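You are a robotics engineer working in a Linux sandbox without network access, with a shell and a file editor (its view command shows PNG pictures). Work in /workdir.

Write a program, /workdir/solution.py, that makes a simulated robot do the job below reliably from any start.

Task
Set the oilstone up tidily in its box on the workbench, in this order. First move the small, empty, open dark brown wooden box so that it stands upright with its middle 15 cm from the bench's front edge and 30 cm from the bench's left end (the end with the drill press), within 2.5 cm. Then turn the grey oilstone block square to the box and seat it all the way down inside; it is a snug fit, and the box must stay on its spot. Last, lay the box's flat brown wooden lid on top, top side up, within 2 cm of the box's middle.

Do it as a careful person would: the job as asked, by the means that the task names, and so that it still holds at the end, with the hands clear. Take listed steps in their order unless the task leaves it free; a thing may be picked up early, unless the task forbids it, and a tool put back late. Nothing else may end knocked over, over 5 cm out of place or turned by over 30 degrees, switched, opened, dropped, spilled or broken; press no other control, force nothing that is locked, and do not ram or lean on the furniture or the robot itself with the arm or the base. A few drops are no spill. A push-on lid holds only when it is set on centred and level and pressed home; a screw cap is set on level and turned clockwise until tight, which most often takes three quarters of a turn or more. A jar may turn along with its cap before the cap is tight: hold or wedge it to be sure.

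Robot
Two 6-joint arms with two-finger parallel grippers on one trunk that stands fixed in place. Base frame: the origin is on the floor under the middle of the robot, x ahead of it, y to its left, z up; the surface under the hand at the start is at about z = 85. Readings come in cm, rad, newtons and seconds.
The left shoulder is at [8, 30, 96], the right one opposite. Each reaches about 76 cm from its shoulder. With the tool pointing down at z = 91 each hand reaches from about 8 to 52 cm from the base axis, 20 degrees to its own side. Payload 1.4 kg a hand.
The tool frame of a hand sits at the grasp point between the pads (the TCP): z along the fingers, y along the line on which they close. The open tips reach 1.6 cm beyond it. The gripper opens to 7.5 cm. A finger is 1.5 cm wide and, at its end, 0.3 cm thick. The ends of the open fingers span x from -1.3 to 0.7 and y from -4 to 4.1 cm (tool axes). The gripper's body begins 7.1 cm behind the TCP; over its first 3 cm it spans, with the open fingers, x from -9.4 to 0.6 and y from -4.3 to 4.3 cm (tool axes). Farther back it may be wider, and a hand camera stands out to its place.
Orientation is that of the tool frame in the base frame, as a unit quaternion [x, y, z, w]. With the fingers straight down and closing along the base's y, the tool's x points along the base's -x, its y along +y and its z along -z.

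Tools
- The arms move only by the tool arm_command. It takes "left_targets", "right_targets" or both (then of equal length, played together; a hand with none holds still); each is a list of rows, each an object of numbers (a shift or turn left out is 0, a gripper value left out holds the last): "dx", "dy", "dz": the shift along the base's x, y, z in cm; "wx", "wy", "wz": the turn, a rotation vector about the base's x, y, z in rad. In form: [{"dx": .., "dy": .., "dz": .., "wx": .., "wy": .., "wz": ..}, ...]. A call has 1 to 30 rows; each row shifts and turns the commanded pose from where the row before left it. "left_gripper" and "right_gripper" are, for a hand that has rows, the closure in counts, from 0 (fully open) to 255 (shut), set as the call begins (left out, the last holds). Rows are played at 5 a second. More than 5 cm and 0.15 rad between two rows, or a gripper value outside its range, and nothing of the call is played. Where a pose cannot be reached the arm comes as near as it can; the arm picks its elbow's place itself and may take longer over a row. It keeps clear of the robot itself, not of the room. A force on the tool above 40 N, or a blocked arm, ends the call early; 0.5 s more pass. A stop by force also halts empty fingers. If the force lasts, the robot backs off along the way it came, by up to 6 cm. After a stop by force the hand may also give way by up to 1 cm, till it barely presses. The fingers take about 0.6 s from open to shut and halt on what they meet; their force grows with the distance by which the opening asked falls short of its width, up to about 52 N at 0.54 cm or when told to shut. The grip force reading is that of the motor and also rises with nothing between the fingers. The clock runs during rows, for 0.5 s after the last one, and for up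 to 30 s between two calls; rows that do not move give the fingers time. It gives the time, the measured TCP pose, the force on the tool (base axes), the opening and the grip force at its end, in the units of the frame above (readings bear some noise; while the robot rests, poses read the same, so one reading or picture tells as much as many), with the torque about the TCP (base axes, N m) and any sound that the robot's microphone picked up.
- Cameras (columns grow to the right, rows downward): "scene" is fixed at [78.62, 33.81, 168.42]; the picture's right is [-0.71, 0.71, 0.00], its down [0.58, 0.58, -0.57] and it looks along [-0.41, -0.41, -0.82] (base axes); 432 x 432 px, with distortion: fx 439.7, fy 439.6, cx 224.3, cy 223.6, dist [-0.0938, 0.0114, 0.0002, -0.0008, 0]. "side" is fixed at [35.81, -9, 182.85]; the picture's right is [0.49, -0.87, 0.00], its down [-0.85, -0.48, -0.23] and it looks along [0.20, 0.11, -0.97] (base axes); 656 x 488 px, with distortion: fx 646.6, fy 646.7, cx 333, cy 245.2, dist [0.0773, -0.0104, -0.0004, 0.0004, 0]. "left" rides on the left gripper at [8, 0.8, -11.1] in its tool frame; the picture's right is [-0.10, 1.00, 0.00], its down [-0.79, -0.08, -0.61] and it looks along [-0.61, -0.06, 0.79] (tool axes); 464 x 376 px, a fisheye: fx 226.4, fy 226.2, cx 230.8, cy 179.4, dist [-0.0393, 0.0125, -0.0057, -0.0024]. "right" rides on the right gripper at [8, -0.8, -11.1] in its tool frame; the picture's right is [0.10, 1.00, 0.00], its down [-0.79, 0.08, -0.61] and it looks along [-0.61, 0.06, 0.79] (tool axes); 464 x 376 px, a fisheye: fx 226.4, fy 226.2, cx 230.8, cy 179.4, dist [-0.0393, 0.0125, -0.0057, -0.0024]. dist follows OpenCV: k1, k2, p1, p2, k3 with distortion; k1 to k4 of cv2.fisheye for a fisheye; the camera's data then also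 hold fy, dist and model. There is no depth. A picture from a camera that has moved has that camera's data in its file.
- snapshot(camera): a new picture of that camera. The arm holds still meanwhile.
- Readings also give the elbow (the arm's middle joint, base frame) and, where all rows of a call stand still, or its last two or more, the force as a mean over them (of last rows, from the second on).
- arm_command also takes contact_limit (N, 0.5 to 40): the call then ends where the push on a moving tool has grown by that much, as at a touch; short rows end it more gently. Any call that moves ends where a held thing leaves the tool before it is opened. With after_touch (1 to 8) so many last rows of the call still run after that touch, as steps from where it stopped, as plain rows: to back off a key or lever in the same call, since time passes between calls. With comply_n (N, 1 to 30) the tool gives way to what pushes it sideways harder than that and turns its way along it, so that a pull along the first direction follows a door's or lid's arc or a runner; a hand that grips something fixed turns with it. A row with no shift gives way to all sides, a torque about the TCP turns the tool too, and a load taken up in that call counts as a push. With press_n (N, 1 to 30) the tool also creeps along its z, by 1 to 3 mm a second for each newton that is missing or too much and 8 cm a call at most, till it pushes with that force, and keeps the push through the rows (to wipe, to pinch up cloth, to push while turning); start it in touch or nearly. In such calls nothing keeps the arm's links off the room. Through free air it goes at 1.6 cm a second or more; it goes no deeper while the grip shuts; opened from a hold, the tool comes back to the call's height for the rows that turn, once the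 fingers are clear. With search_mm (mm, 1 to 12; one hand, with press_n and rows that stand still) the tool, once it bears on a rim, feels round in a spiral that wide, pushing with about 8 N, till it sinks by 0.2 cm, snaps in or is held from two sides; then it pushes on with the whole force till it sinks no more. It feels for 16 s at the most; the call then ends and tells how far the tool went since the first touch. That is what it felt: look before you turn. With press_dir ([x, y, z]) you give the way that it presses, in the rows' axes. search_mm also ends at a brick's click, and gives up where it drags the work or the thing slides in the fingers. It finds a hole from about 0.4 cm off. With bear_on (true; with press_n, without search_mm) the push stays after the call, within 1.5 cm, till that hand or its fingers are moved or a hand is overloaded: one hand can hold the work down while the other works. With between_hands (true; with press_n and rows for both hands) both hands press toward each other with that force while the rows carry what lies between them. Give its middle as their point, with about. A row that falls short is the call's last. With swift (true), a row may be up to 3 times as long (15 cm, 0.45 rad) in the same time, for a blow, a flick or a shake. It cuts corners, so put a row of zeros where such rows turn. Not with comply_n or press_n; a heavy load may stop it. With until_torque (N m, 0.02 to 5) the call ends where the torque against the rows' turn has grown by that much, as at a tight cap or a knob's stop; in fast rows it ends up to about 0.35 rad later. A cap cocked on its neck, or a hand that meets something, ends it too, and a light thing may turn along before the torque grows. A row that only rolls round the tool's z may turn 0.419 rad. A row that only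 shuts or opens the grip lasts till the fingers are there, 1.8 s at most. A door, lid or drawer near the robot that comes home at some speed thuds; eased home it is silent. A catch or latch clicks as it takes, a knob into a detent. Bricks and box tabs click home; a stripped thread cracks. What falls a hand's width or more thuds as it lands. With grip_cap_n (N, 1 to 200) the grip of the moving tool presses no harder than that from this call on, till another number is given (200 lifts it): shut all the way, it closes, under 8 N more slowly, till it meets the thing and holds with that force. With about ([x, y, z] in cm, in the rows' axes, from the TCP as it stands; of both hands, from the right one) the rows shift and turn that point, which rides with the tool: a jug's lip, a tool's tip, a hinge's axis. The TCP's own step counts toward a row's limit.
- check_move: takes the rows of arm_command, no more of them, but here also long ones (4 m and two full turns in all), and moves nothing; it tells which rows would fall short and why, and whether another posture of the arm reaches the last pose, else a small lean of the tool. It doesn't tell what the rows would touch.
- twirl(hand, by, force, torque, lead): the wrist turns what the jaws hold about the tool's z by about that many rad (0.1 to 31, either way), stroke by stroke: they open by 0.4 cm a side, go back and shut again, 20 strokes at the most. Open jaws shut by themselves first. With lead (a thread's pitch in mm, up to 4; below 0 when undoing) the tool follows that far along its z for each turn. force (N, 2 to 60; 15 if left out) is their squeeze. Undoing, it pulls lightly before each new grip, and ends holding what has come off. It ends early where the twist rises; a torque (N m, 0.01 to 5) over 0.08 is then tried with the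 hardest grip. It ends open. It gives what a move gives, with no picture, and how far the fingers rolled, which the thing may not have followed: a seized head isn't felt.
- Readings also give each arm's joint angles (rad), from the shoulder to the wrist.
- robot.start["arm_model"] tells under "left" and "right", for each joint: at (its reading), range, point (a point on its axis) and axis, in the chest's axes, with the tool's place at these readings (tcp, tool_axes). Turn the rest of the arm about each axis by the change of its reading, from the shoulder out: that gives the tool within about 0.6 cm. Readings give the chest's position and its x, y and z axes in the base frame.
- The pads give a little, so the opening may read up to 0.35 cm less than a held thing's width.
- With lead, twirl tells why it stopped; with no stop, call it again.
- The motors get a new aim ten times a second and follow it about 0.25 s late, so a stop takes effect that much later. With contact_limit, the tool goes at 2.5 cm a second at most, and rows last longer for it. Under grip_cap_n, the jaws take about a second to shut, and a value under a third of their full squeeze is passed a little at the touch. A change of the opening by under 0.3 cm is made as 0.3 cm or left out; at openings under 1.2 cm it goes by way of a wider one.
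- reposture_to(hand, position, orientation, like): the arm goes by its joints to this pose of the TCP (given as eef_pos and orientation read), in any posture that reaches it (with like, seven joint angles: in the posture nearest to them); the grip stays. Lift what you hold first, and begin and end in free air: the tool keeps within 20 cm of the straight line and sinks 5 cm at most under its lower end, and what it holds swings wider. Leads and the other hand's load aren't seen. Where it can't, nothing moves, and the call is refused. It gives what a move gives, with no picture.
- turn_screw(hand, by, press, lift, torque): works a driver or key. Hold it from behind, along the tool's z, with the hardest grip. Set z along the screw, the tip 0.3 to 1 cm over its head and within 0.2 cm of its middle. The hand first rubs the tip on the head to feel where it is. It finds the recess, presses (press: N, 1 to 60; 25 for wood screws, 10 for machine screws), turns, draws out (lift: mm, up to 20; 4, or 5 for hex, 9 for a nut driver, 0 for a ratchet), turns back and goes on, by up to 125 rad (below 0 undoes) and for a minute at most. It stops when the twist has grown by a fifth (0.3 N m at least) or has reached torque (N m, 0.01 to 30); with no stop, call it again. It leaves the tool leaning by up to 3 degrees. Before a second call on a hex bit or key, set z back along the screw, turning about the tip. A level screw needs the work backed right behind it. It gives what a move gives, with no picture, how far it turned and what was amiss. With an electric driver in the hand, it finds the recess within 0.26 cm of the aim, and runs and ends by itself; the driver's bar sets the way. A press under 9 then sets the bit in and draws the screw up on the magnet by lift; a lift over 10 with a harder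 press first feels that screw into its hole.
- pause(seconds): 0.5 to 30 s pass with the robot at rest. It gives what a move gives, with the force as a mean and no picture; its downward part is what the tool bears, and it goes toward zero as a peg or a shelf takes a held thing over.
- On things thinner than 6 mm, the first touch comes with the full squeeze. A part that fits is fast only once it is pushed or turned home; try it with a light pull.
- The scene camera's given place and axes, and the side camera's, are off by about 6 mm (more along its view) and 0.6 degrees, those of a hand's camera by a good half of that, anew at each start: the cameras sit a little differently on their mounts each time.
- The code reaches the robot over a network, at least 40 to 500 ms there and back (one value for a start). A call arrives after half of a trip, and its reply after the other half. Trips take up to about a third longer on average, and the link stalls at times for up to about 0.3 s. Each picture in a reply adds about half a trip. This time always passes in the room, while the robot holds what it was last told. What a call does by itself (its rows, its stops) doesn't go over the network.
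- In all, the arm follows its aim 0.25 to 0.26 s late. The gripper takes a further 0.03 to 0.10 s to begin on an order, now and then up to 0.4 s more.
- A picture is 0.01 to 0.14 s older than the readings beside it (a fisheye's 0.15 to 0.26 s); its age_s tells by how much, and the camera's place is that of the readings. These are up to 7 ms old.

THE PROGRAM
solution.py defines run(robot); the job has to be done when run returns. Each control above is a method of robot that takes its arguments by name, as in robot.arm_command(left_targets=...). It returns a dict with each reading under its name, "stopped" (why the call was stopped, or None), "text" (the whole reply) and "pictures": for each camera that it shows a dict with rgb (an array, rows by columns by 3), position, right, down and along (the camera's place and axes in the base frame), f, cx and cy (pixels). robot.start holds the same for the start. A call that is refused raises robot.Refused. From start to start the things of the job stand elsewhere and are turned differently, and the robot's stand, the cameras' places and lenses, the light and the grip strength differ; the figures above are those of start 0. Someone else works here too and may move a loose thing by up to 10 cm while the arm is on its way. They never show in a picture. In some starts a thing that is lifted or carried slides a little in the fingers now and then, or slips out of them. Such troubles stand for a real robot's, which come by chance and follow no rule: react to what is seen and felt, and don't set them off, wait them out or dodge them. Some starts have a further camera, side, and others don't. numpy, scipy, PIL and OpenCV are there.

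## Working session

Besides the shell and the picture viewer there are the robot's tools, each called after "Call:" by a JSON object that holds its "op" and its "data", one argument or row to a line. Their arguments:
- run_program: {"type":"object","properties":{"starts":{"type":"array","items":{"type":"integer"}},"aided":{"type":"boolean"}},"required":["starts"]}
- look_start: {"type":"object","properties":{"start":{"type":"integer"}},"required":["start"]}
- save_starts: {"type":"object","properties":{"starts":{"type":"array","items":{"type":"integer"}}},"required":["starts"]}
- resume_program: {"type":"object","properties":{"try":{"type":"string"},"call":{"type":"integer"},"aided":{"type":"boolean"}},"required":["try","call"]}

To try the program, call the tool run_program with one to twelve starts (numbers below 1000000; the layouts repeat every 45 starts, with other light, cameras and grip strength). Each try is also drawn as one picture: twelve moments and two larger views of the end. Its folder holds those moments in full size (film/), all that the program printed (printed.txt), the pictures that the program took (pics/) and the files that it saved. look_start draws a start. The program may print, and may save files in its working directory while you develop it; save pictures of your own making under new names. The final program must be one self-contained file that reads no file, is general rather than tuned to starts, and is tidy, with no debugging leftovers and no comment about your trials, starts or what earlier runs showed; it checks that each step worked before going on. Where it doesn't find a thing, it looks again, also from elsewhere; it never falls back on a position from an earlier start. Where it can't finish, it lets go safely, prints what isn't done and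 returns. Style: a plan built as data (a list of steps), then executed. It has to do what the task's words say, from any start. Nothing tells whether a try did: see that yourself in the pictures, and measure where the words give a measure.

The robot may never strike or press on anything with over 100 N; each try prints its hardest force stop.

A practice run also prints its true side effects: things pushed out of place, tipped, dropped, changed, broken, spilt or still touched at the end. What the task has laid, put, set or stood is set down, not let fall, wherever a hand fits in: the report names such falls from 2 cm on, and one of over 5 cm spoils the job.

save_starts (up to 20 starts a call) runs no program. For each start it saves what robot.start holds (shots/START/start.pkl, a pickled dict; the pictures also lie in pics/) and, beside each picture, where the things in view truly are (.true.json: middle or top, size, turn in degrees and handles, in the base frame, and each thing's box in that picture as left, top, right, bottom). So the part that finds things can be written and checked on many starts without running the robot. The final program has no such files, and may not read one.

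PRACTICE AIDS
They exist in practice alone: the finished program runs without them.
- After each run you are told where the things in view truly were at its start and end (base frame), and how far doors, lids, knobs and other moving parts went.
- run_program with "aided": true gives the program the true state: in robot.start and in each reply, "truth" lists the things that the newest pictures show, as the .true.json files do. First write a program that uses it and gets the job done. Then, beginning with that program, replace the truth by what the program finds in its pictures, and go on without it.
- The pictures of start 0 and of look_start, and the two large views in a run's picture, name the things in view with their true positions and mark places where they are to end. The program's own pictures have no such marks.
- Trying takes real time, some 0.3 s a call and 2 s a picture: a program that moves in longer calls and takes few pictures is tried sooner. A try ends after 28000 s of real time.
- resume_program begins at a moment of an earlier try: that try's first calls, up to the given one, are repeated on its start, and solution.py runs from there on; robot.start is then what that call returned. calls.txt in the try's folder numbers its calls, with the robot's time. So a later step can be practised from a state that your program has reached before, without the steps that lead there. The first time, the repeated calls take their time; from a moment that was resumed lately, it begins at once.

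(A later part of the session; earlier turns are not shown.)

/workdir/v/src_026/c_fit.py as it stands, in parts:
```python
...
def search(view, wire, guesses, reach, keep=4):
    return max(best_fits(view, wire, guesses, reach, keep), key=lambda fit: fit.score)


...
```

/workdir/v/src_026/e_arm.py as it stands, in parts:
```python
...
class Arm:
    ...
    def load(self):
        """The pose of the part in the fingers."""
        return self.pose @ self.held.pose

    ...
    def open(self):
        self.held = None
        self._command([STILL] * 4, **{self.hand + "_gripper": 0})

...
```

```bash
cd /workdir; cat src/h_job.py
```

```text
# ---------------------------------------------------------------- the job

Check = namedtuple("Check", "kind arm")
EASY = 9.0
CLEAR = {"stone": 0.6, "lid": 0.55}
LOOKOUTS = [(0, Pose((42, 36, BENCH_Z + 14), tool_axes(0, 0))),
            (0, Pose((40, 20, BENCH_Z + 18), tool_axes(0, 25 * DEG))),
            (1, Pose((40, -22, BENCH_Z + 18), tool_axes(0, 25 * DEG))),
            (1, Pose((40, -8, BENCH_Z + 16), tool_axes(30 * DEG, 25 * DEG)))]


class Job:
    def __init__(self, robot):
        self.robot, self.arms = robot, [Arm(robot, hand) for hand in HANDS]
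        self.bench = Bench([arm.base[:2] for arm in self.arms])
        self.cameras = [name for name in ("scene", "side") if name in robot.start["pictures"]]
        self.check, self.refuge, self.placings = None, None, 0

    # looking

    def survey(self):
        """Find everything with the fixed cameras, and look from the hands for what they miss."""
        for arm in self.arms:
            arm.park()
        reports = [self.bench.report(name, View(self.robot.snapshot(camera=name)["pictures"][name]))
                   for name in self.cameras]
        for index, lookout in LOOKOUTS:
            if not self.bench.update(reports, witnesses=2):
                return
            arm = self.arms[index]
            self.approach(arm, lookout)
            reports.append(self.bench.report(arm.hand, arm.look()))
        missing = self.bench.update(reports, witnesses=1)
        if missing:
            raise Setback("not found: " + ", ".join(missing))

    def find(self, arm, kind):
        bench = self.bench
        covers = [] if kind == bench.box_kind else covers_of(bench.box_kind, bench.box)
        pose = arm.sight(kind, bench.parts[kind], covers)
        if pose is None:
            bench.not_seen.append((kind, bench.parts[kind].xy))
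            arm.mishaps.append(arm.pose)
            raise Setback(f"the {kind} is not where it was")
        bench.parts[kind] = pose

    def check_box(self):
        """See where the stone or the lid has ended up after it was taken to the box. If it lies askew, take it away.

        If the box is not there, the next survey also looks for it with the part in its seat.
        """
        (kind, arm), bench, views, seated = self.check, self.bench, [], []
        heading = np.arctan2(*(bench.box.xy - arm.base[:2])[::-1])
        for turn in (0, 30 * DEG, -30 * DEG):
            above = Pose(bench.box.p + 10 * UP, tool_axes(heading + turn, 35 * DEG))
            self.approach(arm, arm.within_reach(short_of(above, 2, 0), 2.5 + arm.lost_reach))
            views.append(arm.look())
            whole = arm.locate(views[-1], WITH[kind], bench.box)
            if whole and distance(whole.pose.p, bench.box.p) < 4 and is_seated(views[-1], kind, whole.pose):
                seated.append(whole)
                if whole.score > CLEAR[kind]:
                    return self.confirm(kind)
        loose = part_near(views, kind, bench.box)
        askew = bool(loose) and is_askew(loose[-1].pose)
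        if mean_score(seated) > askew * mean_score(loose):
            self.confirm(kind)
        elif not loose:
            bench.next_kind = None if arm.locate(views[-1], bench.box_kind, bench.box) else WITH[kind]
        elif kind == "lid" and np.median([off_centre(view, fit.pose) for view, fit in zip(views, loose)]) < 1.3:
            self.confirm(kind)
        elif askew:
            bench.parts[kind] = loose[-1].pose
            self.transfer(kind, self.put_aside(kind, lambda place: 0))

    def confirm(self, kind):
        self.check = None
        self.bench.becomes(WITH[kind])

    # handling

    def approach(self, arm, tool):
        for other in self.arms:
            if other is not arm:
                other.park()
        if distance(arm.pose.xy, tool.xy) > 4:
            arm.rise(10)
        arm.go(tool, stride=2.8, within=1.0)

    def pick(self, kind, move):
        arm, grip, parts = move.arm, move.grip, self.bench.parts
        self.approach(arm, short_of(parts[kind] @ grip, *HOVER))
        self.find(arm, kind)
        for back, up, within in ((2, 4, 0.6), (1, 2.2, 0.4)):
            arm.go(short_of(parts[kind] @ grip, back, up), within=within)
            self.find(arm, kind)
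        askew = is_askew(parts[kind])
        if kind == "lid" and not askew and shows_recess(arm.look(), parts[kind]):
            raise Setback("the lid lies upside down")
        arm.go(parts[kind] @ grip, stride=0.6, within=0.22)
        arm.shut()
        short, long, _ = SIZE[kind]
        if not short - 0.5 < arm.opening < long + 0.3:
            raise Setback(f"the fingers have missed the {kind}")
        if not askew and (arm.opening < short + 0.1) != (abs(grip.R[0, 1]) > 0.5):
            parts[kind] = parts[kind].spun(np.pi / 2)
            raise Setback(f"the {kind} lies the other way round")
        arm.hold(kind, parts[kind])
        self.refuge = move.target if askew else parts[kind]
        arm.go(short_of(arm.pose, 0.5, 3.2 if askew else 2.5), within=0.7)
        arm.look()

    def carry(self, arm, target):
        """Take the held part over to a pose, no higher than the parts on the way call for."""
        kind, start, grip = arm.held.kind, arm.load, arm.held.pose.inverse()
        others, legs = self.bench.others(kind), int(np.ceil(distance(start.p, target.p) / 8))
        line = [start.toward(target, share) for share in np.linspace(0, 1, 4 * legs + 1)]
        for height in np.arange(2.4, 4.9, 0.4):
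            path = [at.raised(BENCH_Z + height - at.p[2]) for at in line]
            if all(min(room_for_part(kind, at, others), room_for_hand(at @ grip, others)) > 1.6 for at in path):
                break
        if path[0].p[2] > start.p[2] + 0.5:
            arm.bring(path[0], within=0.5)
        for pose in (path[4::4] if path[-1].p[2] > target.p[2] + 1 else path[4:-1:4]) + [target]:
            arm.bring(pose, stride=1.6)

    def set_down(self, arm, place):
        kind = arm.held.kind
        self.carry(arm, short_of_by(arm, place, 1.0, 2.4))
        arm.look()
        arm.bring(short_of_by(arm, place, 0.3, 1.0), within=0.3)
        arm.lower_onto(place.p[2])
        self.bench.parts[kind] = Pose.flat(*arm.load.xy, arm.load.yaw)
        self.withdraw(arm)

    def withdraw(self, arm):
        arm.relax()
        arm.open()
        arm.go(short_of(arm.pose, 0.5, 3), within=1.0)
        arm.go(short_of(arm.pose, 2.5, 3.5), stride=2.0)

    def transfer(self, kind, move):
        if move.arm is None:
            raise Setback(f"the {kind} is out of reach")
        self.pick(kind, move)
        self.set_down(move.arm, move.target)

    def put_aside(self, kind, onward):
        """The best move of a part to a free place. The function onward tells how awkward it is to go on from there.

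        A part that lies askew may need so flat a hand that it has to be set down on its far edge.
        """
        bench, others = self.bench, self.bench.others(kind)
        keep_free = others + [("box", Pose.flat(*bench.spot, 0))] * (kind != bench.box_kind)
        places = [Pose.flat(*bench.point(depth, along), 0) for depth in (6.5, 13) for along in np.arange(12, 62, 6)]
        places = [place for place in places if room_for_part(kind, place, keep_free) > 3]
        places.sort(key=lambda place: distance(place.xy, bench.spot) + distance(place.xy, bench.parts[kind].xy)
                    + 1.5 * (place.xy @ bench.inward) + 0.5 * abs(place.p[1]))
        poses = [place.spun(yaw) for place in places[:5] for yaw in np.arange(0, 180, 22.5) * DEG]
        costs = [onward(pose) for pose in poses]
        targets = [(cost, way) for cost, pose in zip(costs, poses) for way in both_ways(pose)]
        if is_askew(bench.parts[kind]):
            targets += [(cost + 2, way.moved(1.1 * UP, (0, 20 * DEG, 0))) for cost, way in targets]
        return best_move(self.arms, kind, bench.parts[kind], others, targets, others)

    def fetch(self, kind):
        """Bring the stone or the lid next to the box, where it does not hide it, and find the box. Gives the arm.

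        If one hand cannot both take the part and fit it, the part is only moved to a handier place.
        """
        bench, others = self.bench, self.bench.others(kind, self.bench.box_kind)
        move = way_into(self.arms, kind, bench.parts[kind], bench.box, others)
        if move.cost > EASY:
            relay = self.put_aside(kind, lambda pose: way_into(self.arms, kind, pose, bench.box, others).cost)
            if relay.cost + 3 < move.cost or move.arm is None:
                return self.transfer(kind, relay)
        self.pick(kind, move)
        arm, grip = move.arm, move.arm.held.pose.inverse()
        box = min(both_ways(bench.box), key=lambda way: abs(wrap(way.yaw - move.target.yaw)))
        bench.parts[bench.box_kind] = box
        self.check, ahead = Check(kind, arm), forward_of(box @ grip)
        stops = [box.moved(3.9 * UP + side * np.cross(UP, ahead) - back * ahead)
                 for side, back in product((8, -8), (0, 1.5, 3))]
        self.carry(arm, min(stops, key=lambda stop: min(effort(arm, stop @ grip, others), 20)
                            + 0.5 * distance(stop.p, arm.load.p) + 2 * distance(stop.p, box.p)))
        self.find(arm, bench.box_kind)
        if arm.load.p[2] < BENCH_Z + 3.8:
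            arm.go(arm.pose.raised(BENCH_Z + 4.1 - arm.load.p[2]), within=0.4)
        return arm

    def put_back(self, arm):
        arm.relax()
        if arm.load.p[2] < BENCH_Z + 3.9 and distance(arm.load.xy, self.refuge.xy) > 2:
            arm.go(arm.pose.raised(BENCH_Z + 4.2 - arm.load.p[2]), within=0.5)
        self.set_down(arm, self.refuge)

    def let_go(self):
        """After a setback, put back what a hand still holds, or else set it down on the spot, and open the hand."""
        for arm in self.arms:
            for action in (self.put_back, Arm.lower_onto):
                with suppress(Setback):
                    if arm.held:
                        action(arm)
            if arm.opening < OPENING - 0.3:
                self.withdraw(arm)

    def give_up(self):
        for action in [self.let_go] + [arm.park for arm in self.arms]:
            with suppress(Setback, self.robot.Refused):
                action()

    # the steps

    def box_is_placed(self):
        tolerance = {"box": 1.0 + 0.2 * min(self.placings, 4), "filled": 1.6, "closed": 2.0}[self.bench.box_kind]
        return distance(self.bench.box.xy, self.bench.spot) < tolerance

    def place_box(self):
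        """Put the box on its spot, turned so that the stone and the lid will be easy to fit."""
        bench, kind = self.bench, self.bench.box_kind
        others, targets = bench.others(kind), []
        for yaw in np.arange(0, 180, 10) * DEG:
            box = Pose.flat(*bench.spot, yaw)
            if room_for_part(kind, box, others) > 1.0:
                later = [way_into(self.arms, part, pose, box, []).cost for part, pose in others]
                targets += [(np.minimum(later, EASY + 3).sum(), way) for way in both_ways(box)]
        if not targets:
            nearest = min(others, key=lambda other: distance(other[1].xy, bench.spot))[0]
            return self.transfer(nearest, self.put_aside(nearest, lambda pose: 0))
        least = min(cost for cost, _ in targets)
        targets = [(cost - least, way) for cost, way in targets]
        move = best_move(self.arms, kind, bench.box, others, targets, others)
        if move.cost > EASY:
            relay = self.put_aside(kind, lambda pose: best_move(self.arms, kind, pose, others, targets, others).cost)
            if relay.cost + 3 < move.cost:
                return self.transfer(kind, relay)
        self.transfer(kind, move)
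        self.placings += 1

    def stone_is_seated(self):
        return self.bench.box_kind != "box"

    def seat_stone(self):
        """Dip one corner of the stone into the box and push it into the box's corner, which squares the two."""
        arm, bench = self.fetch("stone"), self.bench
        if not arm:
            return
        corner = far_corner(arm.base, bench.box)
        for beyond, height, within in ((-1.5, 1.2, 0.5), (-0.7, 0.5, 0.25)):
            arm.bring(leaning("stone", bench.box, corner, beyond, height, ENTRY_LEAN), within=within)
            self.find(arm, "box")
        arm.bring(leaning("stone", bench.box, corner, -0.5, -0.4, ENTRY_LEAN), stride=0.4, within=0.2)
        for beyond, height, lean in ((0.4, -0.5, ENTRY_LEAN), (0.45, -1.2, 7 * DEG), (0.4, -1.1, 0)):
            arm.bring(leaning("stone", bench.box, corner, beyond, height, lean), stride=0.35)
        if arm.load.p[2] > BENCH_Z + RIM - 0.6:
            raise Setback("the stone has caught on the rim")
        arm.bring(short_of_by(arm, Pose.flat(*bench.spot, bench.box.yaw), 0.3, RIM - 1.1), stride=0.4)
        arm.lower_onto(BENCH_Z + RIM - TIP_HEIGHT["stone"])
        bench.parts["box"] = Pose.flat(*arm.load.xy, arm.load.yaw)
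        self.withdraw(arm)

    def lid_is_on(self):
        return self.bench.box_kind == "closed"

    def lay_lid(self):
        """Centre the hollow lid just over the stone by sight, and let it down with its near edge first."""
        arm, bench = self.fetch("lid"), self.bench
        if not arm:
            return
        near = np.round(-forward_of(bench.box @ arm.held.pose.inverse()) @ bench.box.R)
        arm.bring(short_of_by(arm, bench.box, 0.6, 4.2), within=0.4)
        for attempt in range(8):
            self.find(arm, "filled")
            hover = leaning("lid", bench.box, near, 0.15, 0.65, 3 * DEG)
            if size_of(arm.load.way_to(hover) * (1, 1, 0.4, 1, 1, 1), 4) < max(0.13, 0.03 * attempt):
                break
            arm.bring(hover, stride=0.4)
        arm.lower_onto(BENCH_Z + RIM + 0.2)
        self.withdraw(arm)


def short_of_by(arm, place, back, up):
    """A pose for the held part that is so far above a place and short of it, as the hand faces."""
    return place.moved(up * UP - back * forward_of(place @ arm.held.pose.inverse()))


Step = namedtuple("Step", "name is_done do")
PLAN = [
    Step("put the box on its spot", Job.box_is_placed, Job.place_box),
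    Step("seat the stone in the box", Job.stone_is_seated, Job.seat_stone),
    Step("lay the lid on top", Job.lid_is_on, Job.lay_lid),
]
ROUNDS = 24


def run(robot):
    """Each round looks at the bench afresh and carries out the first step of the plan that is not seen to be done."""
    job, undone = Job(robot), PLAN
    for rounds_left in reversed(range(ROUNDS)):
        try:
            job.let_go()
            if job.check:
                job.check_box()
            job.survey()
            undone = [step for step in PLAN if not step.is_done(job)]
            if not undone:
                print("The oilstone is set up in its box.")
                return
            if rounds_left:
                undone[0].do(job)
        except (Setback, robot.Refused) as trouble:
            print("Setback:", trouble)
    job.give_up()
    print("Not done:", "; ".join(step.name for step in undone))
```

```bash
cd /workdir; ls runs | tail -12; cat dev/z_dev.py | head -120
```

```text
026_start29
mock_beside
mock_blind
mock_boxmoved
mock_filledmoved
mock_gone
mock_lidlean
mock_lidoff
mock_noside
mock_perch
mock_perch2
mock_plain


# ================= DEV ONLY
import pickle, time, os, traceback
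np.set_printoptions(precision=2, suppress=True, linewidth=200)
LOG, NOTE, EV = [], [], []
TN = {'box': 'oilstone box', 'filled': 'oilstone box', 'closed': 'oilstone box', 'stone': 'oilstone', 'lid': 'oilstone box lid'}
TRUTH = {}
def note(*a):
    NOTE.append(f'[{len(LOG) - 1}] ' + ' '.join(str(x) for x in a))
def tr_str():
    return ' '.join(f"{k}:{TRUTH[TN[k]]['centre']},{TRUTH[TN[k]]['yaw']:.0f},t{TRUTH[TN[k]].get('tilt')}" for k in ('box', 'stone', 'lid') if TN[k] in TRUTH)
def ps(p):
    return f'{p.p} y{p.yaw / DEG:.1f} l{p.lean / DEG:.1f}'
class Proxy:
    def __init__(s, robot, old=None, upto=0):
        s.r, s.old, s.upto = robot, old, upto
        s.start = old[0][2] if old else robot.start
        s.Refused = robot.Refused
        LOG.append(('start', {}, s.start)); s._t(s.start)
    def _t(s, r):
        for t in r.get('truth') or []:
            if 'centre' in t: TRUTH[t['name']] = t
    def __getattr__(s, name):
        def call(**k):
            if s.old and len(LOG) <= s.upto:
                n, kk, r = s.old[len(LOG)]
                assert n == name, (len(LOG), n, name)
            else:
                r = getattr(s.r, name)(**k)
            LOG.append((name, k, r)); s._t(r); s.t0 = time.process_time()
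            if name == 'arm_command':
                h = 'left' if 'left_targets' in k else 'right'
                rows = k[h + '_targets']; tot = np.array([sum(x.get(c, 0) for x in rows[2 if len(rows) > 3 else 0:]) for c in ('dx', 'dy', 'dz', 'wx', 'wy', 'wz')])
                note('  cmd', h[0], tot[:3], (tot[3:] / DEG).round(1), k.get(h + '_gripper', ''), '->', r[h + '_eef_pos'], 'F', r[h + '_contact_force'], 'op', r[h + '_opening'], r['stopped'] or '', 't', r['clock'])
            elif name == 'snapshot':
                note('  snap', k['camera'], tr_str() if r.get('truth') else '')
            return r
        return call
def hook(owner, name, after=None, before=None):
    f = owner[name] if isinstance(owner, dict) else getattr(owner, name)
    def g(*a, **k):
        if before: before(*a, **k)
        r = f(*a, **k)
        if after: after(r, *a, **k)
        return r
    if isinstance(owner, dict): owner[name] = g
    else: setattr(owner, name, g)
LAST = {}
def _a_search(r, view, wire, *a, **k):
    LAST['fit'] = r; LAST['wire'] = wire
hook(globals(), 'search', _a_search); hook(globals(), 'refine', _a_search)
def _a_bf(r, *a, **k): LAST['fits'] = r
hook(globals(), 'best_fits', _a_bf)
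def _a_locate(r, arm, view, kind, believed, *a):
    LAST['vp'] = view.pose; LAST['cov'] = list(view.covers)
    LAST['fit'] = max(LAST['fits'], key=lambda f: (f is r, f.score))
hook(Arm, 'locate', _a_locate)
def _a_sight(r, arm, kind, believed, *a, **k):
    f = LAST['fit']
    note('SIGHT', arm.hand, kind, f'sc {f.score:.2f} d', f.pose.p - believed.p, 'rot', (rotvec(f.pose.R @ believed.R.T) / DEG).round(1), 'off', arm.offset, 'slant', (rotvec(arm.slant) / DEG).round(1))
    EV.append((len(LOG) - 1, kind, (LAST['vp'].p, LAST['vp'].R), (f.pose.p, f.pose.R), f.score, [((p.p, p.R), tuple(s)) for p, s in LAST['cov']]))
hook(Arm, 'sight', _a_sight)
NEAR = []
def _b_near(views, kind, box): NEAR.append((len(LOG) - 1, kind, [((v.pose.p, v.pose.R), [((p.p, p.R), tuple(s)) for p, s in v.covers], v.rgb.sum()) for v in views], (box.p, box.R))); LAST['t'] = time.process_time()
def _a_near(r, views, kind, box):
    note('NEAR', kind, 'None' if not r else f'{ps(r[-1].pose)} mid {r[-1].pose.apply([0, 0, SIZE[kind][2] / 2])} sc {np.array([f.score for f in r])}', f"cpu {time.process_time() - LAST['t']:.1f}")
hook(globals(), 'part_near', _a_near, _b_near)
def _b_seated(view, kind, box): LAST['parts'] = []; LAST['whole'] = LAST['fit'].score
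hook(globals(), 'search', lambda r, *a, **k: LAST.get('parts', []).append(r))
hook(globals(), 'off_centre', lambda r, *a: note('OFFC', round(r, 2), f"walls {LAST['fit'].score:.2f}"))
def _a_seated(r, view, kind, box):
    f = LAST['parts'][0]
    note('SEATED', kind, r, f"whole {LAST['whole']:.2f} part {f.score:.2f}", ps(box.inverse() @ f.pose), f"far {distance(box.p, LAST['job'].bench.box.p):.1f}", 'tint', Overhead(view).top_tints(kind, f.pose))
    EV.append((len(LOG) - 1, kind, (view.pose.p, view.pose.R), (f.pose.p, f.pose.R), f.score, [((p.p, p.R), tuple(s)) for p, s in view.covers + covers_of('box', box)]))
hook(Job, '__init__', lambda r, job, robot: LAST.update(job=job))
hook(globals(), 'is_seated', _a_seated, _b_seated)
def _a_report(r, bench, camera, view):
    note('REPORT', camera, 'front', None if r.front is None else np.ravel(r.front), 'corner', r.corner, *[f'{k} {p.xy.round(1)} {p.yaw / DEG:.0f} {sc:.2f};' for k, p, sc in r.parts])
hook(Bench, 'report', _a_report)
def _b_lower(arm, level=BENCH_Z): note('LOWER gap', round(arm.load.p[2] - level, 2)); LAST['z'] = arm.pose.p.copy()
def _a_lower(r, arm, *a): note('LOWERED', arm.pose.p - LAST['z'], 'load', ps(arm.load))
hook(Arm, 'lower_onto', _a_lower, _b_lower)
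def _b_load(arm, view): LAST['held'] = arm.held.pose
def _a_load(r, arm, view):
    f = LAST['fit']; o = LAST['held']
    note('LOAD', arm.held.kind, f'sc {f.score:.2f} d', arm.held.pose.p - o.p, 'rot', (rotvec(arm.held.pose.R @ o.R.T) / DEG).round(1), 'at', ps(arm.load))
    EV.append((len(LOG) - 1, arm.held.kind, (view.pose.p, view.pose.R), (f.pose.p, f.pose.R), f.score, [((p.p, p.R), tuple(s)) for p, s in view.covers]))
hook(Arm, '_follow_load', _a_load, _b_load)
def _b_pick(job, kind, move):
    tool = job.bench.parts[kind] @ move.grip
    note('PICK', kind, move.arm.hand, f'cost {move.cost:.1f} tilt {180 - tool.lean / DEG:.0f} twist {move.arm.twist(tool) / DEG:.0f} slack {move.arm.slack(tool):.1f} -> twist {move.arm.twist(move.target @ move.grip) / DEG:.0f} slack {move.arm.slack(move.target @ move.grip):.1f} lost {move.arm.lost_reach:.1f}', ps(move.target))
hook(Job, 'pick', None, _b_pick)
def _a_survey(r, job, *a, **k):
    note('SURVEY spot', job.bench.spot, *[f'{k}: {ps(p)}' for k, p in job.bench.parts.items()])
hook(Job, 'survey', _a_survey)
def _a_go(r, arm, target, *a, **k):
    if k.get('within'): note('   miss', target.p - arm.pose.p, (rotvec(target.R @ arm.pose.R.T) / DEG).round(1))
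hook(Arm, 'go', _a_go)
def _sb_init(s, *a):
    Exception.__init__(s, *a); note('SETBACK', *a)
Setback.__init__ = _sb_init
_run = run
def run(robot):
    old, upto = None, 0
    if RESUME:
        best = []
        for f, n in RESUME:
            log = pickle.load(open('/workdir/runs/' + f + '/log.pkl', 'rb'))['log']
            best.append((sum(distance(log[n][2][h + '_eef_pos'], robot.start[h + '_eef_pos']) for h in HANDS), f, n, log))
        d, f, upto, old = min(best, key=lambda b: b[0]); print('resumes', f, upto, round(d, 2))
    try:
        _run(Proxy(robot, old, upto))
    except Exception:
        note(traceback.format_exc()); print(traceback.format_exc()[-400:])
    finally:
        pickle.dump({'log': LOG, 'ev': EV, 'near': NEAR}, open('log.pkl', 'wb'))
        open('notes.txt', 'w').write('\n'.join(NOTE) + '\n')
        print('calls', len(LOG))
```

```bash
cd /workdir; head -c 9000 runs/026_start22/notes.txt
```

```text
[1]   cmd l [-3.   -0.01  7.5 ] [0. 0. 0.]  -> [36.78, 30.0, 96.06] F [1.2, 0.0, -1.0] op 7.5  t 2.5
[1]    miss [ 0.01  0.02 -0.06] [-0.  -0.2  0.1]
[2]   cmd l [-15.78   2.97   3.94] [-0.5  0.1  0.6]  -> [21.18, 33.3, 100.33] F [2.9, 0.2, 1.9] op 7.5  t 5.0
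[2]    miss [-0.18 -0.33 -0.33] [-0.1  1.   0.1]
[3]   cmd r [-3.02  0.02  7.55] [0. 0. 0.]  -> [36.25, -30.27, 96.1] F [-0.7, -0.1, -1.6] op 7.5  t 7.4
[3]    miss [ 0.09  0.04 -0.1 ] [ 0.  -0.1  0.1]
[4]   cmd r [-15.25  -2.76   3.9 ] [ 0.3 -0.9  0.1]  -> [21.47, -32.97, 100.44] F [2.8, 0.6, 1.5] op 7.5  t 9.9
[4]    miss [-0.47 -0.06 -0.44] [0.2 1.1 0.3]
[5]   snap scene box:[57.3, -14.5, 86.3],101,t0 stone:[47.2, 9.5, 86.3],-2,t0 lid:[48.8, -28.8, 85.5],-143,t0
[5] REPORT scene front [39.72  0.11  1.   -0.  ] corner [39.87 34.11] stone [46.8 10.8] 178 0.88; lid [46.3 11.4] 178 0.53; box [ 56.7 -13.2] 100 0.78; lid [ 56.1 -13.1] 10 0.54; lid [ 48.1 -27.4] 37 0.85;
[6]   snap side box:[57.3, -14.5, 86.3],101,t0 stone:[47.2, 9.5, 86.3],-2,t0 lid:[48.8, -28.8, 85.5],-143,t0
[6] REPORT side front [40.28  0.11  1.   -0.  ] corner None stone [47.5  9.1] -2 0.80; box [ 57.4 -14.9] 100 0.59; lid [ 57.7 -15.2] -168 0.56; lid [ 49.  -29.3] 37 0.81;
[7]   cmd l [20.82  2.7  -1.33] [-0.1  1.   0.1]  -> [45.39, 36.26, 98.48] F [-8.7, -1.5, -6.1] op 7.5  t 14.9
[8]   cmd l [0. 0. 0.] [0. 0. 0.]  -> [45.4, 36.27, 98.49] F [-8.1, -1.7, -5.8] op 7.5  t 16.0
[8] SETBACK the left hand does not get where it should
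[9]   cmd l [-24.4   -3.3    1.51] [-0.8  6.8 -0.2]  -> [19.4, 33.1, 100.22] F [3.6, 2.9, 2.9] op 7.5  t 18.9
[9]    miss [ 1.6  -0.13 -0.22] [ 0.5 -4.5  0.5]
[10]   snap scene box:[57.3, -14.5, 86.3],101,t0 stone:[47.2, 9.5, 86.3],-2,t0 lid:[48.8, -28.8, 85.5],-143,t0
[10] REPORT scene front [39.72  0.11  1.   -0.  ] corner [39.87 34.1 ] stone [46.8 10.8] -2 0.88; lid [46.3 11.4] 178 0.57; box [ 56.8 -13.2] 100 0.77; lid [ 56.1 -13.2] 11 0.56; lid [ 48.1 -27.4] 37 0.86;
[11]   snap side box:[57.3, -14.5, 86.3],101,t0 stone:[47.2, 9.5, 86.3],-2,t0 lid:[48.8, -28.8, 85.5],-143,t0
[11] REPORT side front [40.28  0.11  1.   -0.  ] corner None stone [47.5  9.1] 178 0.79; box [ 57.4 -14.9] 100 0.59; lid [ 57.7 -15.1] -169 0.56; lid [ 49.  -29.3] 37 0.81;
[12]   cmd l [22.6   2.9  -1.22] [ 0.5 -4.5  0.5]  -> [41.73, 35.62, 98.85] F [-8.3, -1.5, -5.4] op 7.5  t 24.0
[12]    miss [0.27 0.38 0.15] [0.  3.2 0. ]
[13]   snap left box:[57.3, -14.5, 86.3],101,t0 stone:[47.2, 9.5, 86.3],-2,t0 lid:[48.8, -28.8, 85.5],-143,t0
[13] REPORT left front [40.98  0.32  1.   -0.01] corner [41.42 33.38] stone [48.8  9.5] 178 0.83; lid [53.4  0.5] 87 0.59;
[13] SURVEY spot [55.06  3.2 ] box: [ 57.1  -14.09  85.  ] y100.1 l0.0 stone: [47.24  9.92 85.  ] y178.2 l0.0 lid: [ 48.57 -28.35  85.  ] y36.9 l0.0
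[13] PICK box right cost 1.1 tilt 40 twist 7 slack 10.5 -> twist 16 slack 4.6 lost 0.0 [55.06  3.2  85.  ] y140.0 l0.0
[14]   cmd l [-20.73  -2.65   1.15] [ 0.   3.1 -0. ]  -> [19.3, 33.23, 100.16] F [2.7, 0.0, 0.3] op 7.5  t 29.0
[14]    miss [ 1.7  -0.26 -0.16] [ 0.5 -4.6  0. ]
[15]   cmd r [31.12 18.08 -4.51] [  3.5 -38.7  10.1]  -> [52.43, -14.97, 95.85] F [-4.5, -3.0, -0.4] op 7.5  t 32.9
[15]    miss [0.16 0.08 0.08] [-0.6 -1.  -0.2]
[16]   snap right box:[57.3, -14.5, 86.3],101,t0 stone:[47.2, 9.5, 86.3],-2,t0 lid:[48.8, -28.8, 85.5],-143,t0
[16] SIGHT right box sc 0.68 d [-0.09 -0.42 -1.33] rot [ 0.9  3.4 -0.1] off [-0.62  0.61  1.04] slant [-0.9 -3.4  0. ]
[17]   cmd r [ 2.76 -0.21 -4.93] [ 0.3  2.3 -0.3]  -> [55.26, -15.24, 90.88] F [-4.5, -0.3, 0.0] op 7.5  t 35.9
[17]    miss [-0.09  0.09  0.  ] [ 0.2  0.3 -0.2]
[18]   snap right box:[57.3, -14.5, 86.3],101,t0 stone:[47.2, 9.5, 86.3],-2,t0 lid:[48.8, -28.8, 85.5],-143,t0
[18] SIGHT right box sc 0.69 d [ 0.11 -0.13  0.04] rot [ 0.1 -0.1 -0.1] off [-0.72  0.76  1.  ] slant [-1.  -3.3  0. ]
[19]   cmd r [ 0.99  0.07 -1.7 ] [ 0.3  0.2 -0.2]  -> [56.46, -15.05, 89.22] F [-5.0, -1.8, 0.1] op 7.5  t 38.1
[19]    miss [-0.2  -0.07 -0.1 ] [-0.1  0.3 -0.2]
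[20]   snap right box:[57.3, -14.5, 86.3],101,t0 stone:[47.2, 9.5, 86.3],-2,t0 lid:[48.8, -28.8, 85.5],-143,t0
[20] SIGHT right box sc 0.68 d [0.01 0.04 0.03] rot [-0.1  0.1 -0.1] off [-0.74  0.71  0.97] slant [-0.9 -3.4  0. ]
[21]   cmd r [ 0.79  0.08 -2.25] [-0.2  0.3 -0.3]  -> [57.35, -15.13, 87.0] F [-3.7, -1.0, 0.5] op 7.5  t 40.7
[22]   cmd r [-0.09  0.23 -0.05] [0.1 0.4 0.3]  -> [57.42, -14.85, 86.84] F [-1.5, -0.4, 0.9] op 7.5  t 42.2
[22]    miss [-0.16 -0.05  0.11] [-0.  0. -0.]
[23]   cmd r [0. 0. 0.] [0. 0. 0.] 255 -> [57.41, -14.8, 86.87] F [-1.1, -0.7, 0.5] op 5.9  t 44.0
[24]   cmd r [-0.49 -0.09  2.5 ] [-0.  0.  0.]  -> [57.01, -14.86, 89.06] F [0.3, 0.1, -2.6] op 5.9  t 45.9
[24]    miss [-0.09 -0.03  0.31] [-0.  -0.3 -0.1]
[25]   snap right box:[56.9, -14.6, 88.6],101,t0 stone:[47.2, 9.5, 86.3],-2,t0 lid:[48.8, -28.8, 85.5],-143,t0
[25] LOAD box sc 0.54 d [ 0.   -0.02 -0.21] rot [0.7 0.3 0.2] at [ 56.55 -14.1   87.37] y99.4 l0.6
[26]   cmd r [-0.7   5.44  0.03] [ 0.9 -0.4 13.5]  -> [56.57, -9.41, 89.19] F [-5.9, -1.5, -0.4] op 5.9  t 48.4
[27]   cmd r [-0.93  5.44 -0.08] [ 0.5 -0.3 13.2]  -> [55.67, -3.86, 89.12] F [-4.3, -2.6, -0.8] op 5.9  t 50.6
[28]   cmd r [-0.69  5.35 -0.01] [ 1.1 -0.2 13.2]  -> [55.15, 1.56, 89.26] F [-7.5, -3.6, -1.9] op 5.9  t 52.7
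[29]   snap right box:[55.1, 2.0, 88.6],141,t1 stone:[47.2, 9.5, 86.3],-2,t0 lid:[48.8, -28.8, 85.5],-143,t0
[29] LOAD box sc 0.54 d [0. 0. 0.] rot [0. 0. 0.] at [54.61  2.55 87.54] y139.8 l0.4
[30]   cmd r [ 0.25  0.4  -1.54] [ 0.4 -0.3  0.2]  -> [55.33, 1.9, 87.37] F [0.5, 0.4, 0.7] op 5.9  t 54.8
[31]   cmd r [0.09 0.13 0.34] [ 0.2 -0.2 -0.3]  -> [55.47, 2.09, 87.46] F [-5.5, -3.4, -1.6] op 5.9  t 56.3
[31]    miss [-0.05 -0.06  0.25] [ 0.1  0.2 -0.2]
[31] LOWER gap 0.75
[32]   cmd r [ 0.   0.  -0.4] [0. 0. 0.]  -> [55.44, 2.14, 87.07] F [-3.7, -2.2, 0.8] op 5.9  t 58.0
[33]   cmd r [ 0.02 -0.03 -0.4 ] [0. 0. 0.]  -> [55.5, 2.13, 87.06] F [-3.7, -2.6, 2.7] op 5.9  t 59.8
[33] LOWERED [ 0.03  0.04 -0.4 ] load [54.97  3.08 85.36] y140.2 l0.5
[34]   cmd r [0.07 0.02 0.47] [ 0.2 -0.4  0.1]  -> [55.55, 2.15, 87.11] F [-4.7, -3.6, -1.3] op 5.9  t 61.3
[35]   cmd r [0. 0. 0.] [0. 0. 0.] 0 -> [55.58, 2.16, 87.12] F [-1.1, -0.4, -0.6] op 7.5  t 63.1
[36]   cmd r [-0.32 -0.39  3.  ] [-0.  0.  0.]  -> [55.51, 1.88, 90.13] F [-2.8, -0.9, -2.3] op 7.5  t 65.2
[36]    miss [-0.25 -0.11 -0.01] [ 0.1  0.2 -0.1]
[37]   cmd r [-1.58 -1.94  3.5 ] [0. 0. 0.]  -> [54.12, 0.25, 94.21] F [6.4, 5.0, 1.1] op 7.5  t 67.1
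[38]   cmd r [-33.12 -33.28   5.79] [-20.3  36.4 -47.8]  -> [21.59, -33.28, 100.94] F [0.9, 1.0, -0.9] op 7.5  t 71.8
[38]    miss [-0.59  0.25 -0.94] [0.6 1.6 0.3]
[39]   snap scene box:[55.5, 2.7, 86.3],141,t0 stone:[47.2, 9.5, 86.3],-2,t0 lid:[48.8, -28.8, 85.5],-143,t0
[39] REPORT scene front None corner None stone [46.8 10.8] 178 0.89; lid [46.3 11.4] -2 0.55; lid [ 48.1 -27.4] 37 0.86; box [55.1  3.8] 141 0.77; lid [54.   4.7] 140 0.60;
[40]   snap side box:[55.5, 2.7, 86.3],141,t0 stone:[47.2, 9.5, 86.3],-2,t0 lid:[48.8, -28.8, 85.5],-143,t0
[40] REPORT side front None corner None stone [47.5  9.1] -2 0.79; lid [ 49.  -29.3] 37 0.81; box [55.7  2.3] 141 0.71; lid [55.7  2.3] 141 0.74;
[40] SURVEY spot [55.06  3.2 ] box: [55.4   3.03 85.  ] y141.1 l0.0 stone: [47.15  9.94 85.  ] y178.3 l0.0 lid: [ 48.57 -28.35  85.  ] y36.9 l0.0
[40] PICK stone left cost 3.5 tilt 45 twist 25 slack 18.6 -> twist 10 slack 4.2 lost 0.0 [55.61  3.05 88.39] y141.1 l11.3
[41]   cmd l [ 23.22 -23.15  -4.18] [ -0.3 -49.6  -1.4]  -> [41.69, 10.19, 96.19] F [-2.4, 2.3, -0.9] op 7.5  t 77.6
[41]    miss [ 0.83 -0.11 -0.21] [ 0.3 -1.6  0.4]
[42]   snap left box:[55.5, 2.7, 86.3],141,t0 stone:[47.2, 9.5, 86.3],-2,t0 lid:[48.8, -28.8, 85.5],-143,t0
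[42] SIGHT left stone sc 0.85 d [ 0.23 -2.9   2.41] rot [-6.3 -5.1 -1.8] off [ 0.56  1.88 -1.66] slant [6.4 4.9 0. ]
[43]   cmd l [ 2.28 -1.94 -2.54] [-5.9 -6.6 -1.3]  -> [44.17, 7.99, 93.57] F [0.2, -0.5, 2.1] op 7.5  t 80.2
[43]    miss [-0.21  0.23  0.06] [-0.4  0.4 -0.1]
[44]   snap left box:[55.5, 2.7, 86.3],141,t0 stone:[47.2, 9.5, 86.3],-2,t0 lid:[48.8, -28.8, 85.5],-143,t0
[44] SIGHT left stone sc 0.85 d [-0.01  0.31  0.54] rot [ 0.3 -0.1  0.1] off [ 0.58  1.6  -2.19] slant [ 6.1  5.  -0. ]
[45]   cmd l [ 0.75  0.45 -1.18] [-0.   0.2 -0.1]  -> [44.81, 8.24, 91.91] F [-0.5, 0.6, 1.6] op 7.5  t 82.3
[46]   cmd l [0.13 0.2  0.46] [-0.3 -0.1  0.4]  -> [45.05, 8.43, 92.22] F [0.5, -0.7, -1.0] op 7.5  t 83.8
[46]    miss [-0.11  0.01  0.15] [ 0.3 -0.  -0.1]
[47]   snap left box:[55.5, 2.7, 86.3],141,t0 stone:[47.2, 9.5, 86.3],-2,t0 lid:[48.8, -28.8, 85.5],-143,t0
[47] SIGHT left stone sc 0.81 d [0.06 0.1  0.17] rot [0.2 0.4 0.2] off [ 0.49  1.52 -2.38] slant [ 5.8  4.6 -0. ]
[48]   cmd l [ 1.    0.02 -1.86] [0.6 0.2 0.1]  -> [46.15, 8.28, 90.41] F [-4.0, 0.5, -1.0] op 7.5  t 86.4
[48]    miss [-0.12  0.17 -0.06] [ 0.1  0.1 -0.3]
[49]   cmd l [0. 0. 0.] [0. 0. 0.] 255 -> [46.16, 8.29, 90.41] F [-2.8, 2.0, -0.7] op 5.14 
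```

```bash
cd /workdir; cat > /tmp/q.py <<'E'
import pickle, numpy as np
np.set_printoptions(precision=3, suppress=True, linewidth=200)
L = pickle.load(open('runs/026_start22/log.pkl','rb'))['log']
m = L[0][2]['arm_model']['left']
print(m['range'], m['at'])
for i in (0,1,2,7,8,9,12,14):
    n,k,r = L[i]
    print(i, r['left_eef_pos'], r['left_joint angles'], r.get('stopped'))
print(L[7][2]['text'])
print(L[9][2]['text'])
print(L[12][2]['text'])
print(L[7][1])
E
python3 /tmp/q.py; grep -h "SETBACK" runs/02[3-6]*/notes.txt | cut -d' ' -f2- | sort | uniq -c
```

```text
[[-2.58309, 3.01942], [-1.53589, 2.05949], [0.0, 0.0], [0.03491, 3.05433], [-1.53589, 1.53589], [0.03491, 3.10669], [-2.05949, 2.05949]] [0.00367, 0.46321, 0.0, 1.63101, 1.03987, 1.57882, -0.00489]
0 [39.79, 30.03, 88.5] [0.003, 0.463, 0.0, 1.632, 1.04, 1.58, -0.005] None
1 [36.78, 30.0, 96.06] [0.005, 0.305, 0.0, 1.55, 1.285, 1.58, -0.005] None
2 [21.18, 33.3, 100.33] [-0.168, -0.291, 0.0, 1.977, 1.438, 1.571, -0.169] None
7 [45.39, 36.26, 98.48] [-0.143, 0.585, 0.0, 1.033, 1.405, 1.569, -0.138] None
8 [45.4, 36.27, 98.49] [-0.143, 0.585, 0.0, 1.033, 1.405, 1.569, -0.138] None
9 [19.4, 33.1, 100.22] [-0.166, -0.274, 0.0, 1.99, 1.506, 1.576, -0.173] None
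12 [41.73, 35.62, 98.85] [-0.143, 0.483, 0.0, 1.182, 1.422, 1.562, -0.143] None
14 [19.3, 33.23, 100.16] [-0.176, -0.276, 0.0, 1.993, 1.506, 1.576, -0.176] None
clock: 14.9
left_eef_pos: [45.39, 36.26, 98.48]
left_orientation: [-0.002, 0.998, 0.007, 0.059]
left_contact_force: [-8.7, -1.5, -6.1]
left_ft_torque: [0.13, -0.85, 0.05]
left_opening: 7.5
left_gripper_force: 0.0
left_joint angles: [-0.143, 0.585, 0.0, 1.033, 1.405, 1.569, -0.138]
left_elbow: [22.37, 32.4, 117.99]
right_eef_pos: [21.41, -32.96, 100.44]
right_orientation: [0.003, 1.0, -0.002, 0.009]
right_contact_force: [2.4, 1.6, 1.3]
right_ft_torque: [-0.08, -0.04, -0.06]
right_opening: 7.5
right_gripper_force: 0.0
right_joint angles: [-0.148, -0.284, 0.0, 1.967, 1.44, 1.573, -0.143]
right_elbow: [0.7, -29.21, 121.31]
left joints allow a turn about the tool's z of: [1.92, -2.269]
chest position: [-0.0, -0.03, 96.0]
chest axes: [[1.0, 0.0, 0.0], [0.0, 1.0, 0.0], [0.0, 0.0, 1.0]]
clock: 18.9
left_eef_pos: [19.4, 33.1, 100.22]
left_orientation: [0.004, 0.999, -0.004, -0.039]
left_contact_force: [3.6, 2.9, 2.9]
left_ft_torque: [0.05, -0.15, -0.06]
left_opening: 7.5
left_gripper_force: 0.0
left_joint angles: [-0.166, -0.274, 0.0, 1.99, 1.506, 1.576, -0.173]
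left_elbow: [0.91, 29.1, 121.39]
left hand out of reach, approached as far as the arm can: row 11 (row 11: joint 4 at its end (1 is at the shoulder); short by 0.5 cm and 0.0 rad)
right_eef_pos: [21.4, -32.96, 100.44]
right_orientation: [0.003, 1.0, -0.002, 0.009]
right_contact_force: [1.8, 0.6, 1.6]
right_ft_torque: [-0.04, 0.0, -0.04]
right_opening: 7.5
right_gripper_force: 0.0
right_joint angles: [-0.15, -0.284, 0.0, 1.969, 1.44, 1.573, -0.143]
right_elbow: [0.7, -29.21, 121.31]
left joints allow a turn about the tool's z of: [0.175, -0.698]
chest position: [-0.0, -0.03, 96.0]
chest axes: [[1.0, 0.0, 0.0], [0.0, 1.0, 0.0], [0.0, 0.0, 1.0]]
clock: 24.0
left_eef_pos: [41.73, 35.62, 98.85]
left_orientation: [0.0, 1.0, 0.0, 0.028]
left_contact_force: [-8.3, -1.5, -5.4]
left_ft_torque: [0.1, -0.75, 0.06]
left_opening: 7.5
left_gripper_force: 0.2
left_joint angles: [-0.143, 0.483, 0.0, 1.182, 1.422, 1.562, -0.143]
left_elbow: [20.1, 31.99, 119.4]
left hand out of reach, approached as far as the arm can: row 11 (row 11: joint 4 at its end (1 is at the shoulder); short by 1.8 cm and 0.0 rad)
right_eef_pos: [21.39, -32.96, 100.43]
right_orientation: [0.003, 1.0, -0.002, 0.009]
right_contact_force: [1.3, 0.4, 1.1]
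right_ft_torque: [-0.04, 0.01, -0.02]
right_opening: 7.5
right_gripper_force: 0.1
right_joint angles: [-0.15, -0.284, 0.0, 1.969, 1.44, 1.573, -0.143]
right_elbow: [0.6, -29.18, 121.3]
left joints allow a turn about the tool's z of: [1.92, -2.269]
chest position: [-0.0, -0.03, 96.0]
chest axes: [[1.0, 0.0, 0.0], [0.0, 1.0, 0.0], [0.0, 0.0, 1.0]]
{'left_targets': [{'dx': 0.26627543299387235, 'dy': 0.04512433334047944, 'dz': -0.0445789328702849, 'wx': -0.00011965167823546887, 'wy': 0.0007060559142269319, 'wz': 4.254905064071719e-22}, {'dx': 0.26627543299387235, 'dy': 0.04512433334047944, 'dz': -0.0445789328702849, 'wx': -0.00011965167823546887, 'wy': 0.0007060559142269319, 'wz': 4.254905064071719e-22}, {'dx': 2.6025, 'dy': 0.33750000000000036, 'dz': -0.1662499999999998, 'wx': -0.00024999308367776296, 'wy': 0.0022499377530998507, 'wz': 0.00024999308367776296}, {'dx': 2.6025, 'dy': 0.33750000000000036, 'dz': -0.1662499999999998, 'wx': -0.00024999308367776296, 'wy': 0.0022499377530998507, 'wz': 0.00024999308367776296}, {'dx': 2.6025, 'dy': 0.33750000000000036, 'dz': -0.1662499999999998, 'wx': -0.00024999308367776296, 'wy': 0.0022499377530998507, 'wz': 0.00024999308367776296}, {'dx': 2.6025, 'dy': 0.33750000000000036, 'dz': -0.1662499999999998, 'wx': -0.00024999308367776296, 'wy': 0.0022499377530998507, 'wz': 0.00024999308367776296}, {'dx': 2.6025, 'dy': 0.33750000000000036, 'dz': -0.1662499999999998, 'wx': -0.00024999308367776296, 'wy': 0.0022499377530998507, 'wz': 0.00024999308367776296}, {'dx': 2.6025, 'dy': 0.33750000000000036, 'dz': -0.1662499999999998, 'wx': -0.00024999308367776296, 'wy': 0.0022499377530998507, 'wz': 0.00024999308367776296}, {'dx': 2.6025, 'dy': 0.33750000000000036, 'dz': -0.1662499999999998, 'wx': -0.00024999308367776296, 'wy': 0.0022499377530998507, 'wz':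 0.00024999308367776296}, {'dx': 2.6025, 'dy': 0.33750000000000036, 'dz': -0.1662499999999998, 'wx': -0.00024999308367776296, 'wy': 0.0022499377530998507, 'wz': 0.00024999308367776296}, {'dx': 0.0, 'dy': 0.0, 'dz': 0.0, 'wx': 0.0, 'wy': 0.0, 'wz': 0.0}]}
      1 SETBACK nothing is felt under the hand
      5 SETBACK the box is not where it was
      1 SETBACK the closed is not where it was
     10 SETBACK the filled is not where it was
      1 SETBACK the fingers have missed the box
      1 SETBACK the fingers have missed the lid
      6 SETBACK the fingers have missed the stone
     19 SETBACK the left hand does not get where it should
     13 SETBACK the lid has left the fingers
      1 SETBACK the lid is not where it was
     16 SETBACK the lid is out of reach
      1 SETBACK the lid lies the other way round
      1 SETBACK the right hand does not get where it should
     21 SETBACK the stone has left the fingers
     12 SETBACK the stone is not where it was
     12 SETBACK the stone is out of reach
```

```bash
cd /workdir; cat > /tmp/q.py <<'E'
import pickle, numpy as np, glob, re
np.set_printoptions(precision=1, suppress=True, linewidth=200)
for d in sorted(glob.glob('runs/02[56]_*')+glob.glob('runs/01[12]_*')):
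    try: L = pickle.load(open(d+'/log.pkl','rb'))['log']
    except Exception as e: print(d, e); continue
    for i,(n,k,r) in enumerate(L):
        if n=='arm_command':
            h = 'left' if 'left_targets' in k else 'right'
            m = re.search(r'out of reach.*', r['text'])
            if m: print(d[5:], i, h, r[h+'_eef_pos'], m.group(0)[50:170])
E
python3 /tmp/q.py | cut -c1-200 | head -70; sed -n 1,60p kin.py
```

```text
026_start22 9 left [19.4, 33.1, 100.22] w 11 (row 11: joint 4 at its end (1 is at the shoulder); short by 0.5 cm and 0.0 rad)
026_start22 12 left [41.73, 35.62, 98.85] w 11 (row 11: joint 4 at its end (1 is at the shoulder); short by 1.8 cm and 0.0 rad)
import numpy as np
from scipy.spatial.transform import Rotation as Rot
IDX=[0,1,3,4,5,6]
class Kin:
    def __init__(s,m,chest=(0,0,96.)):
        s.at=np.array(m['at'])[IDX]; s.rng=np.array(m['range'])[IDX]
        s.pt=np.array(m['point'])[IDX]+chest; s.ax=np.array(m['axis'])[IDX]; s.ax/=np.linalg.norm(s.ax,axis=1)[:,None]
        s.p0=np.array(m['tcp'])+chest; s.R0=Rot.from_matrix(np.array(m['tool_axes']).T).as_matrix()
    def fk(s,q,jac=False):
        R=np.eye(3); t=np.zeros(3); A=[];P=[]
        for a,p,d in zip(s.ax,s.pt,q-s.at):
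            A.append(R@a); P.append(R@p+t)
            K=np.array([[0,-a[2],a[1]],[a[2],0,-a[0]],[-a[1],a[0],0]])
            r=np.eye(3)+np.sin(d)*K+(1-np.cos(d))*K@K
            t=t+R@(p-r@p); R=R@r
        p=R@s.p0+t
        if jac:
            A=np.array(A);P=np.array(P)
            return p,R@s.R0,np.vstack([np.cross(A,p-P).T,A.T])
        return p,R@s.R0
    def ik(s,p,R,q=None,n=60):
        q=s.at.copy() if q is None else q.copy()
        W=np.array([1,1,1,20,20,20.])
        for _ in range(n):
            pp,RR,J=s.fk(q,True)
            e=np.r_[p-pp,Rot.from_matrix(R@RR.T).as_rotvec()]*W
            if np.linalg.norm(e)<0.01: break
            J=J*W[:,None]
            dq=np.linalg.solve(J.T@J+0.5*np.eye(6),J.T@e)
            dq*=min(1,0.3/np.abs(dq).max())
            q=np.clip(q+dq,s.rng[:,0],s.rng[:,1])
        return q,np.linalg.norm(e)
def toolR(head,tilt):
    c,s=np.cos(tilt),np.sin(tilt)
    R=np.array([[-c,0,s],[0,1,0],[-s,0,-c]])
    return Rot.from_rotvec([0,0,head]).as_matrix()@R
```

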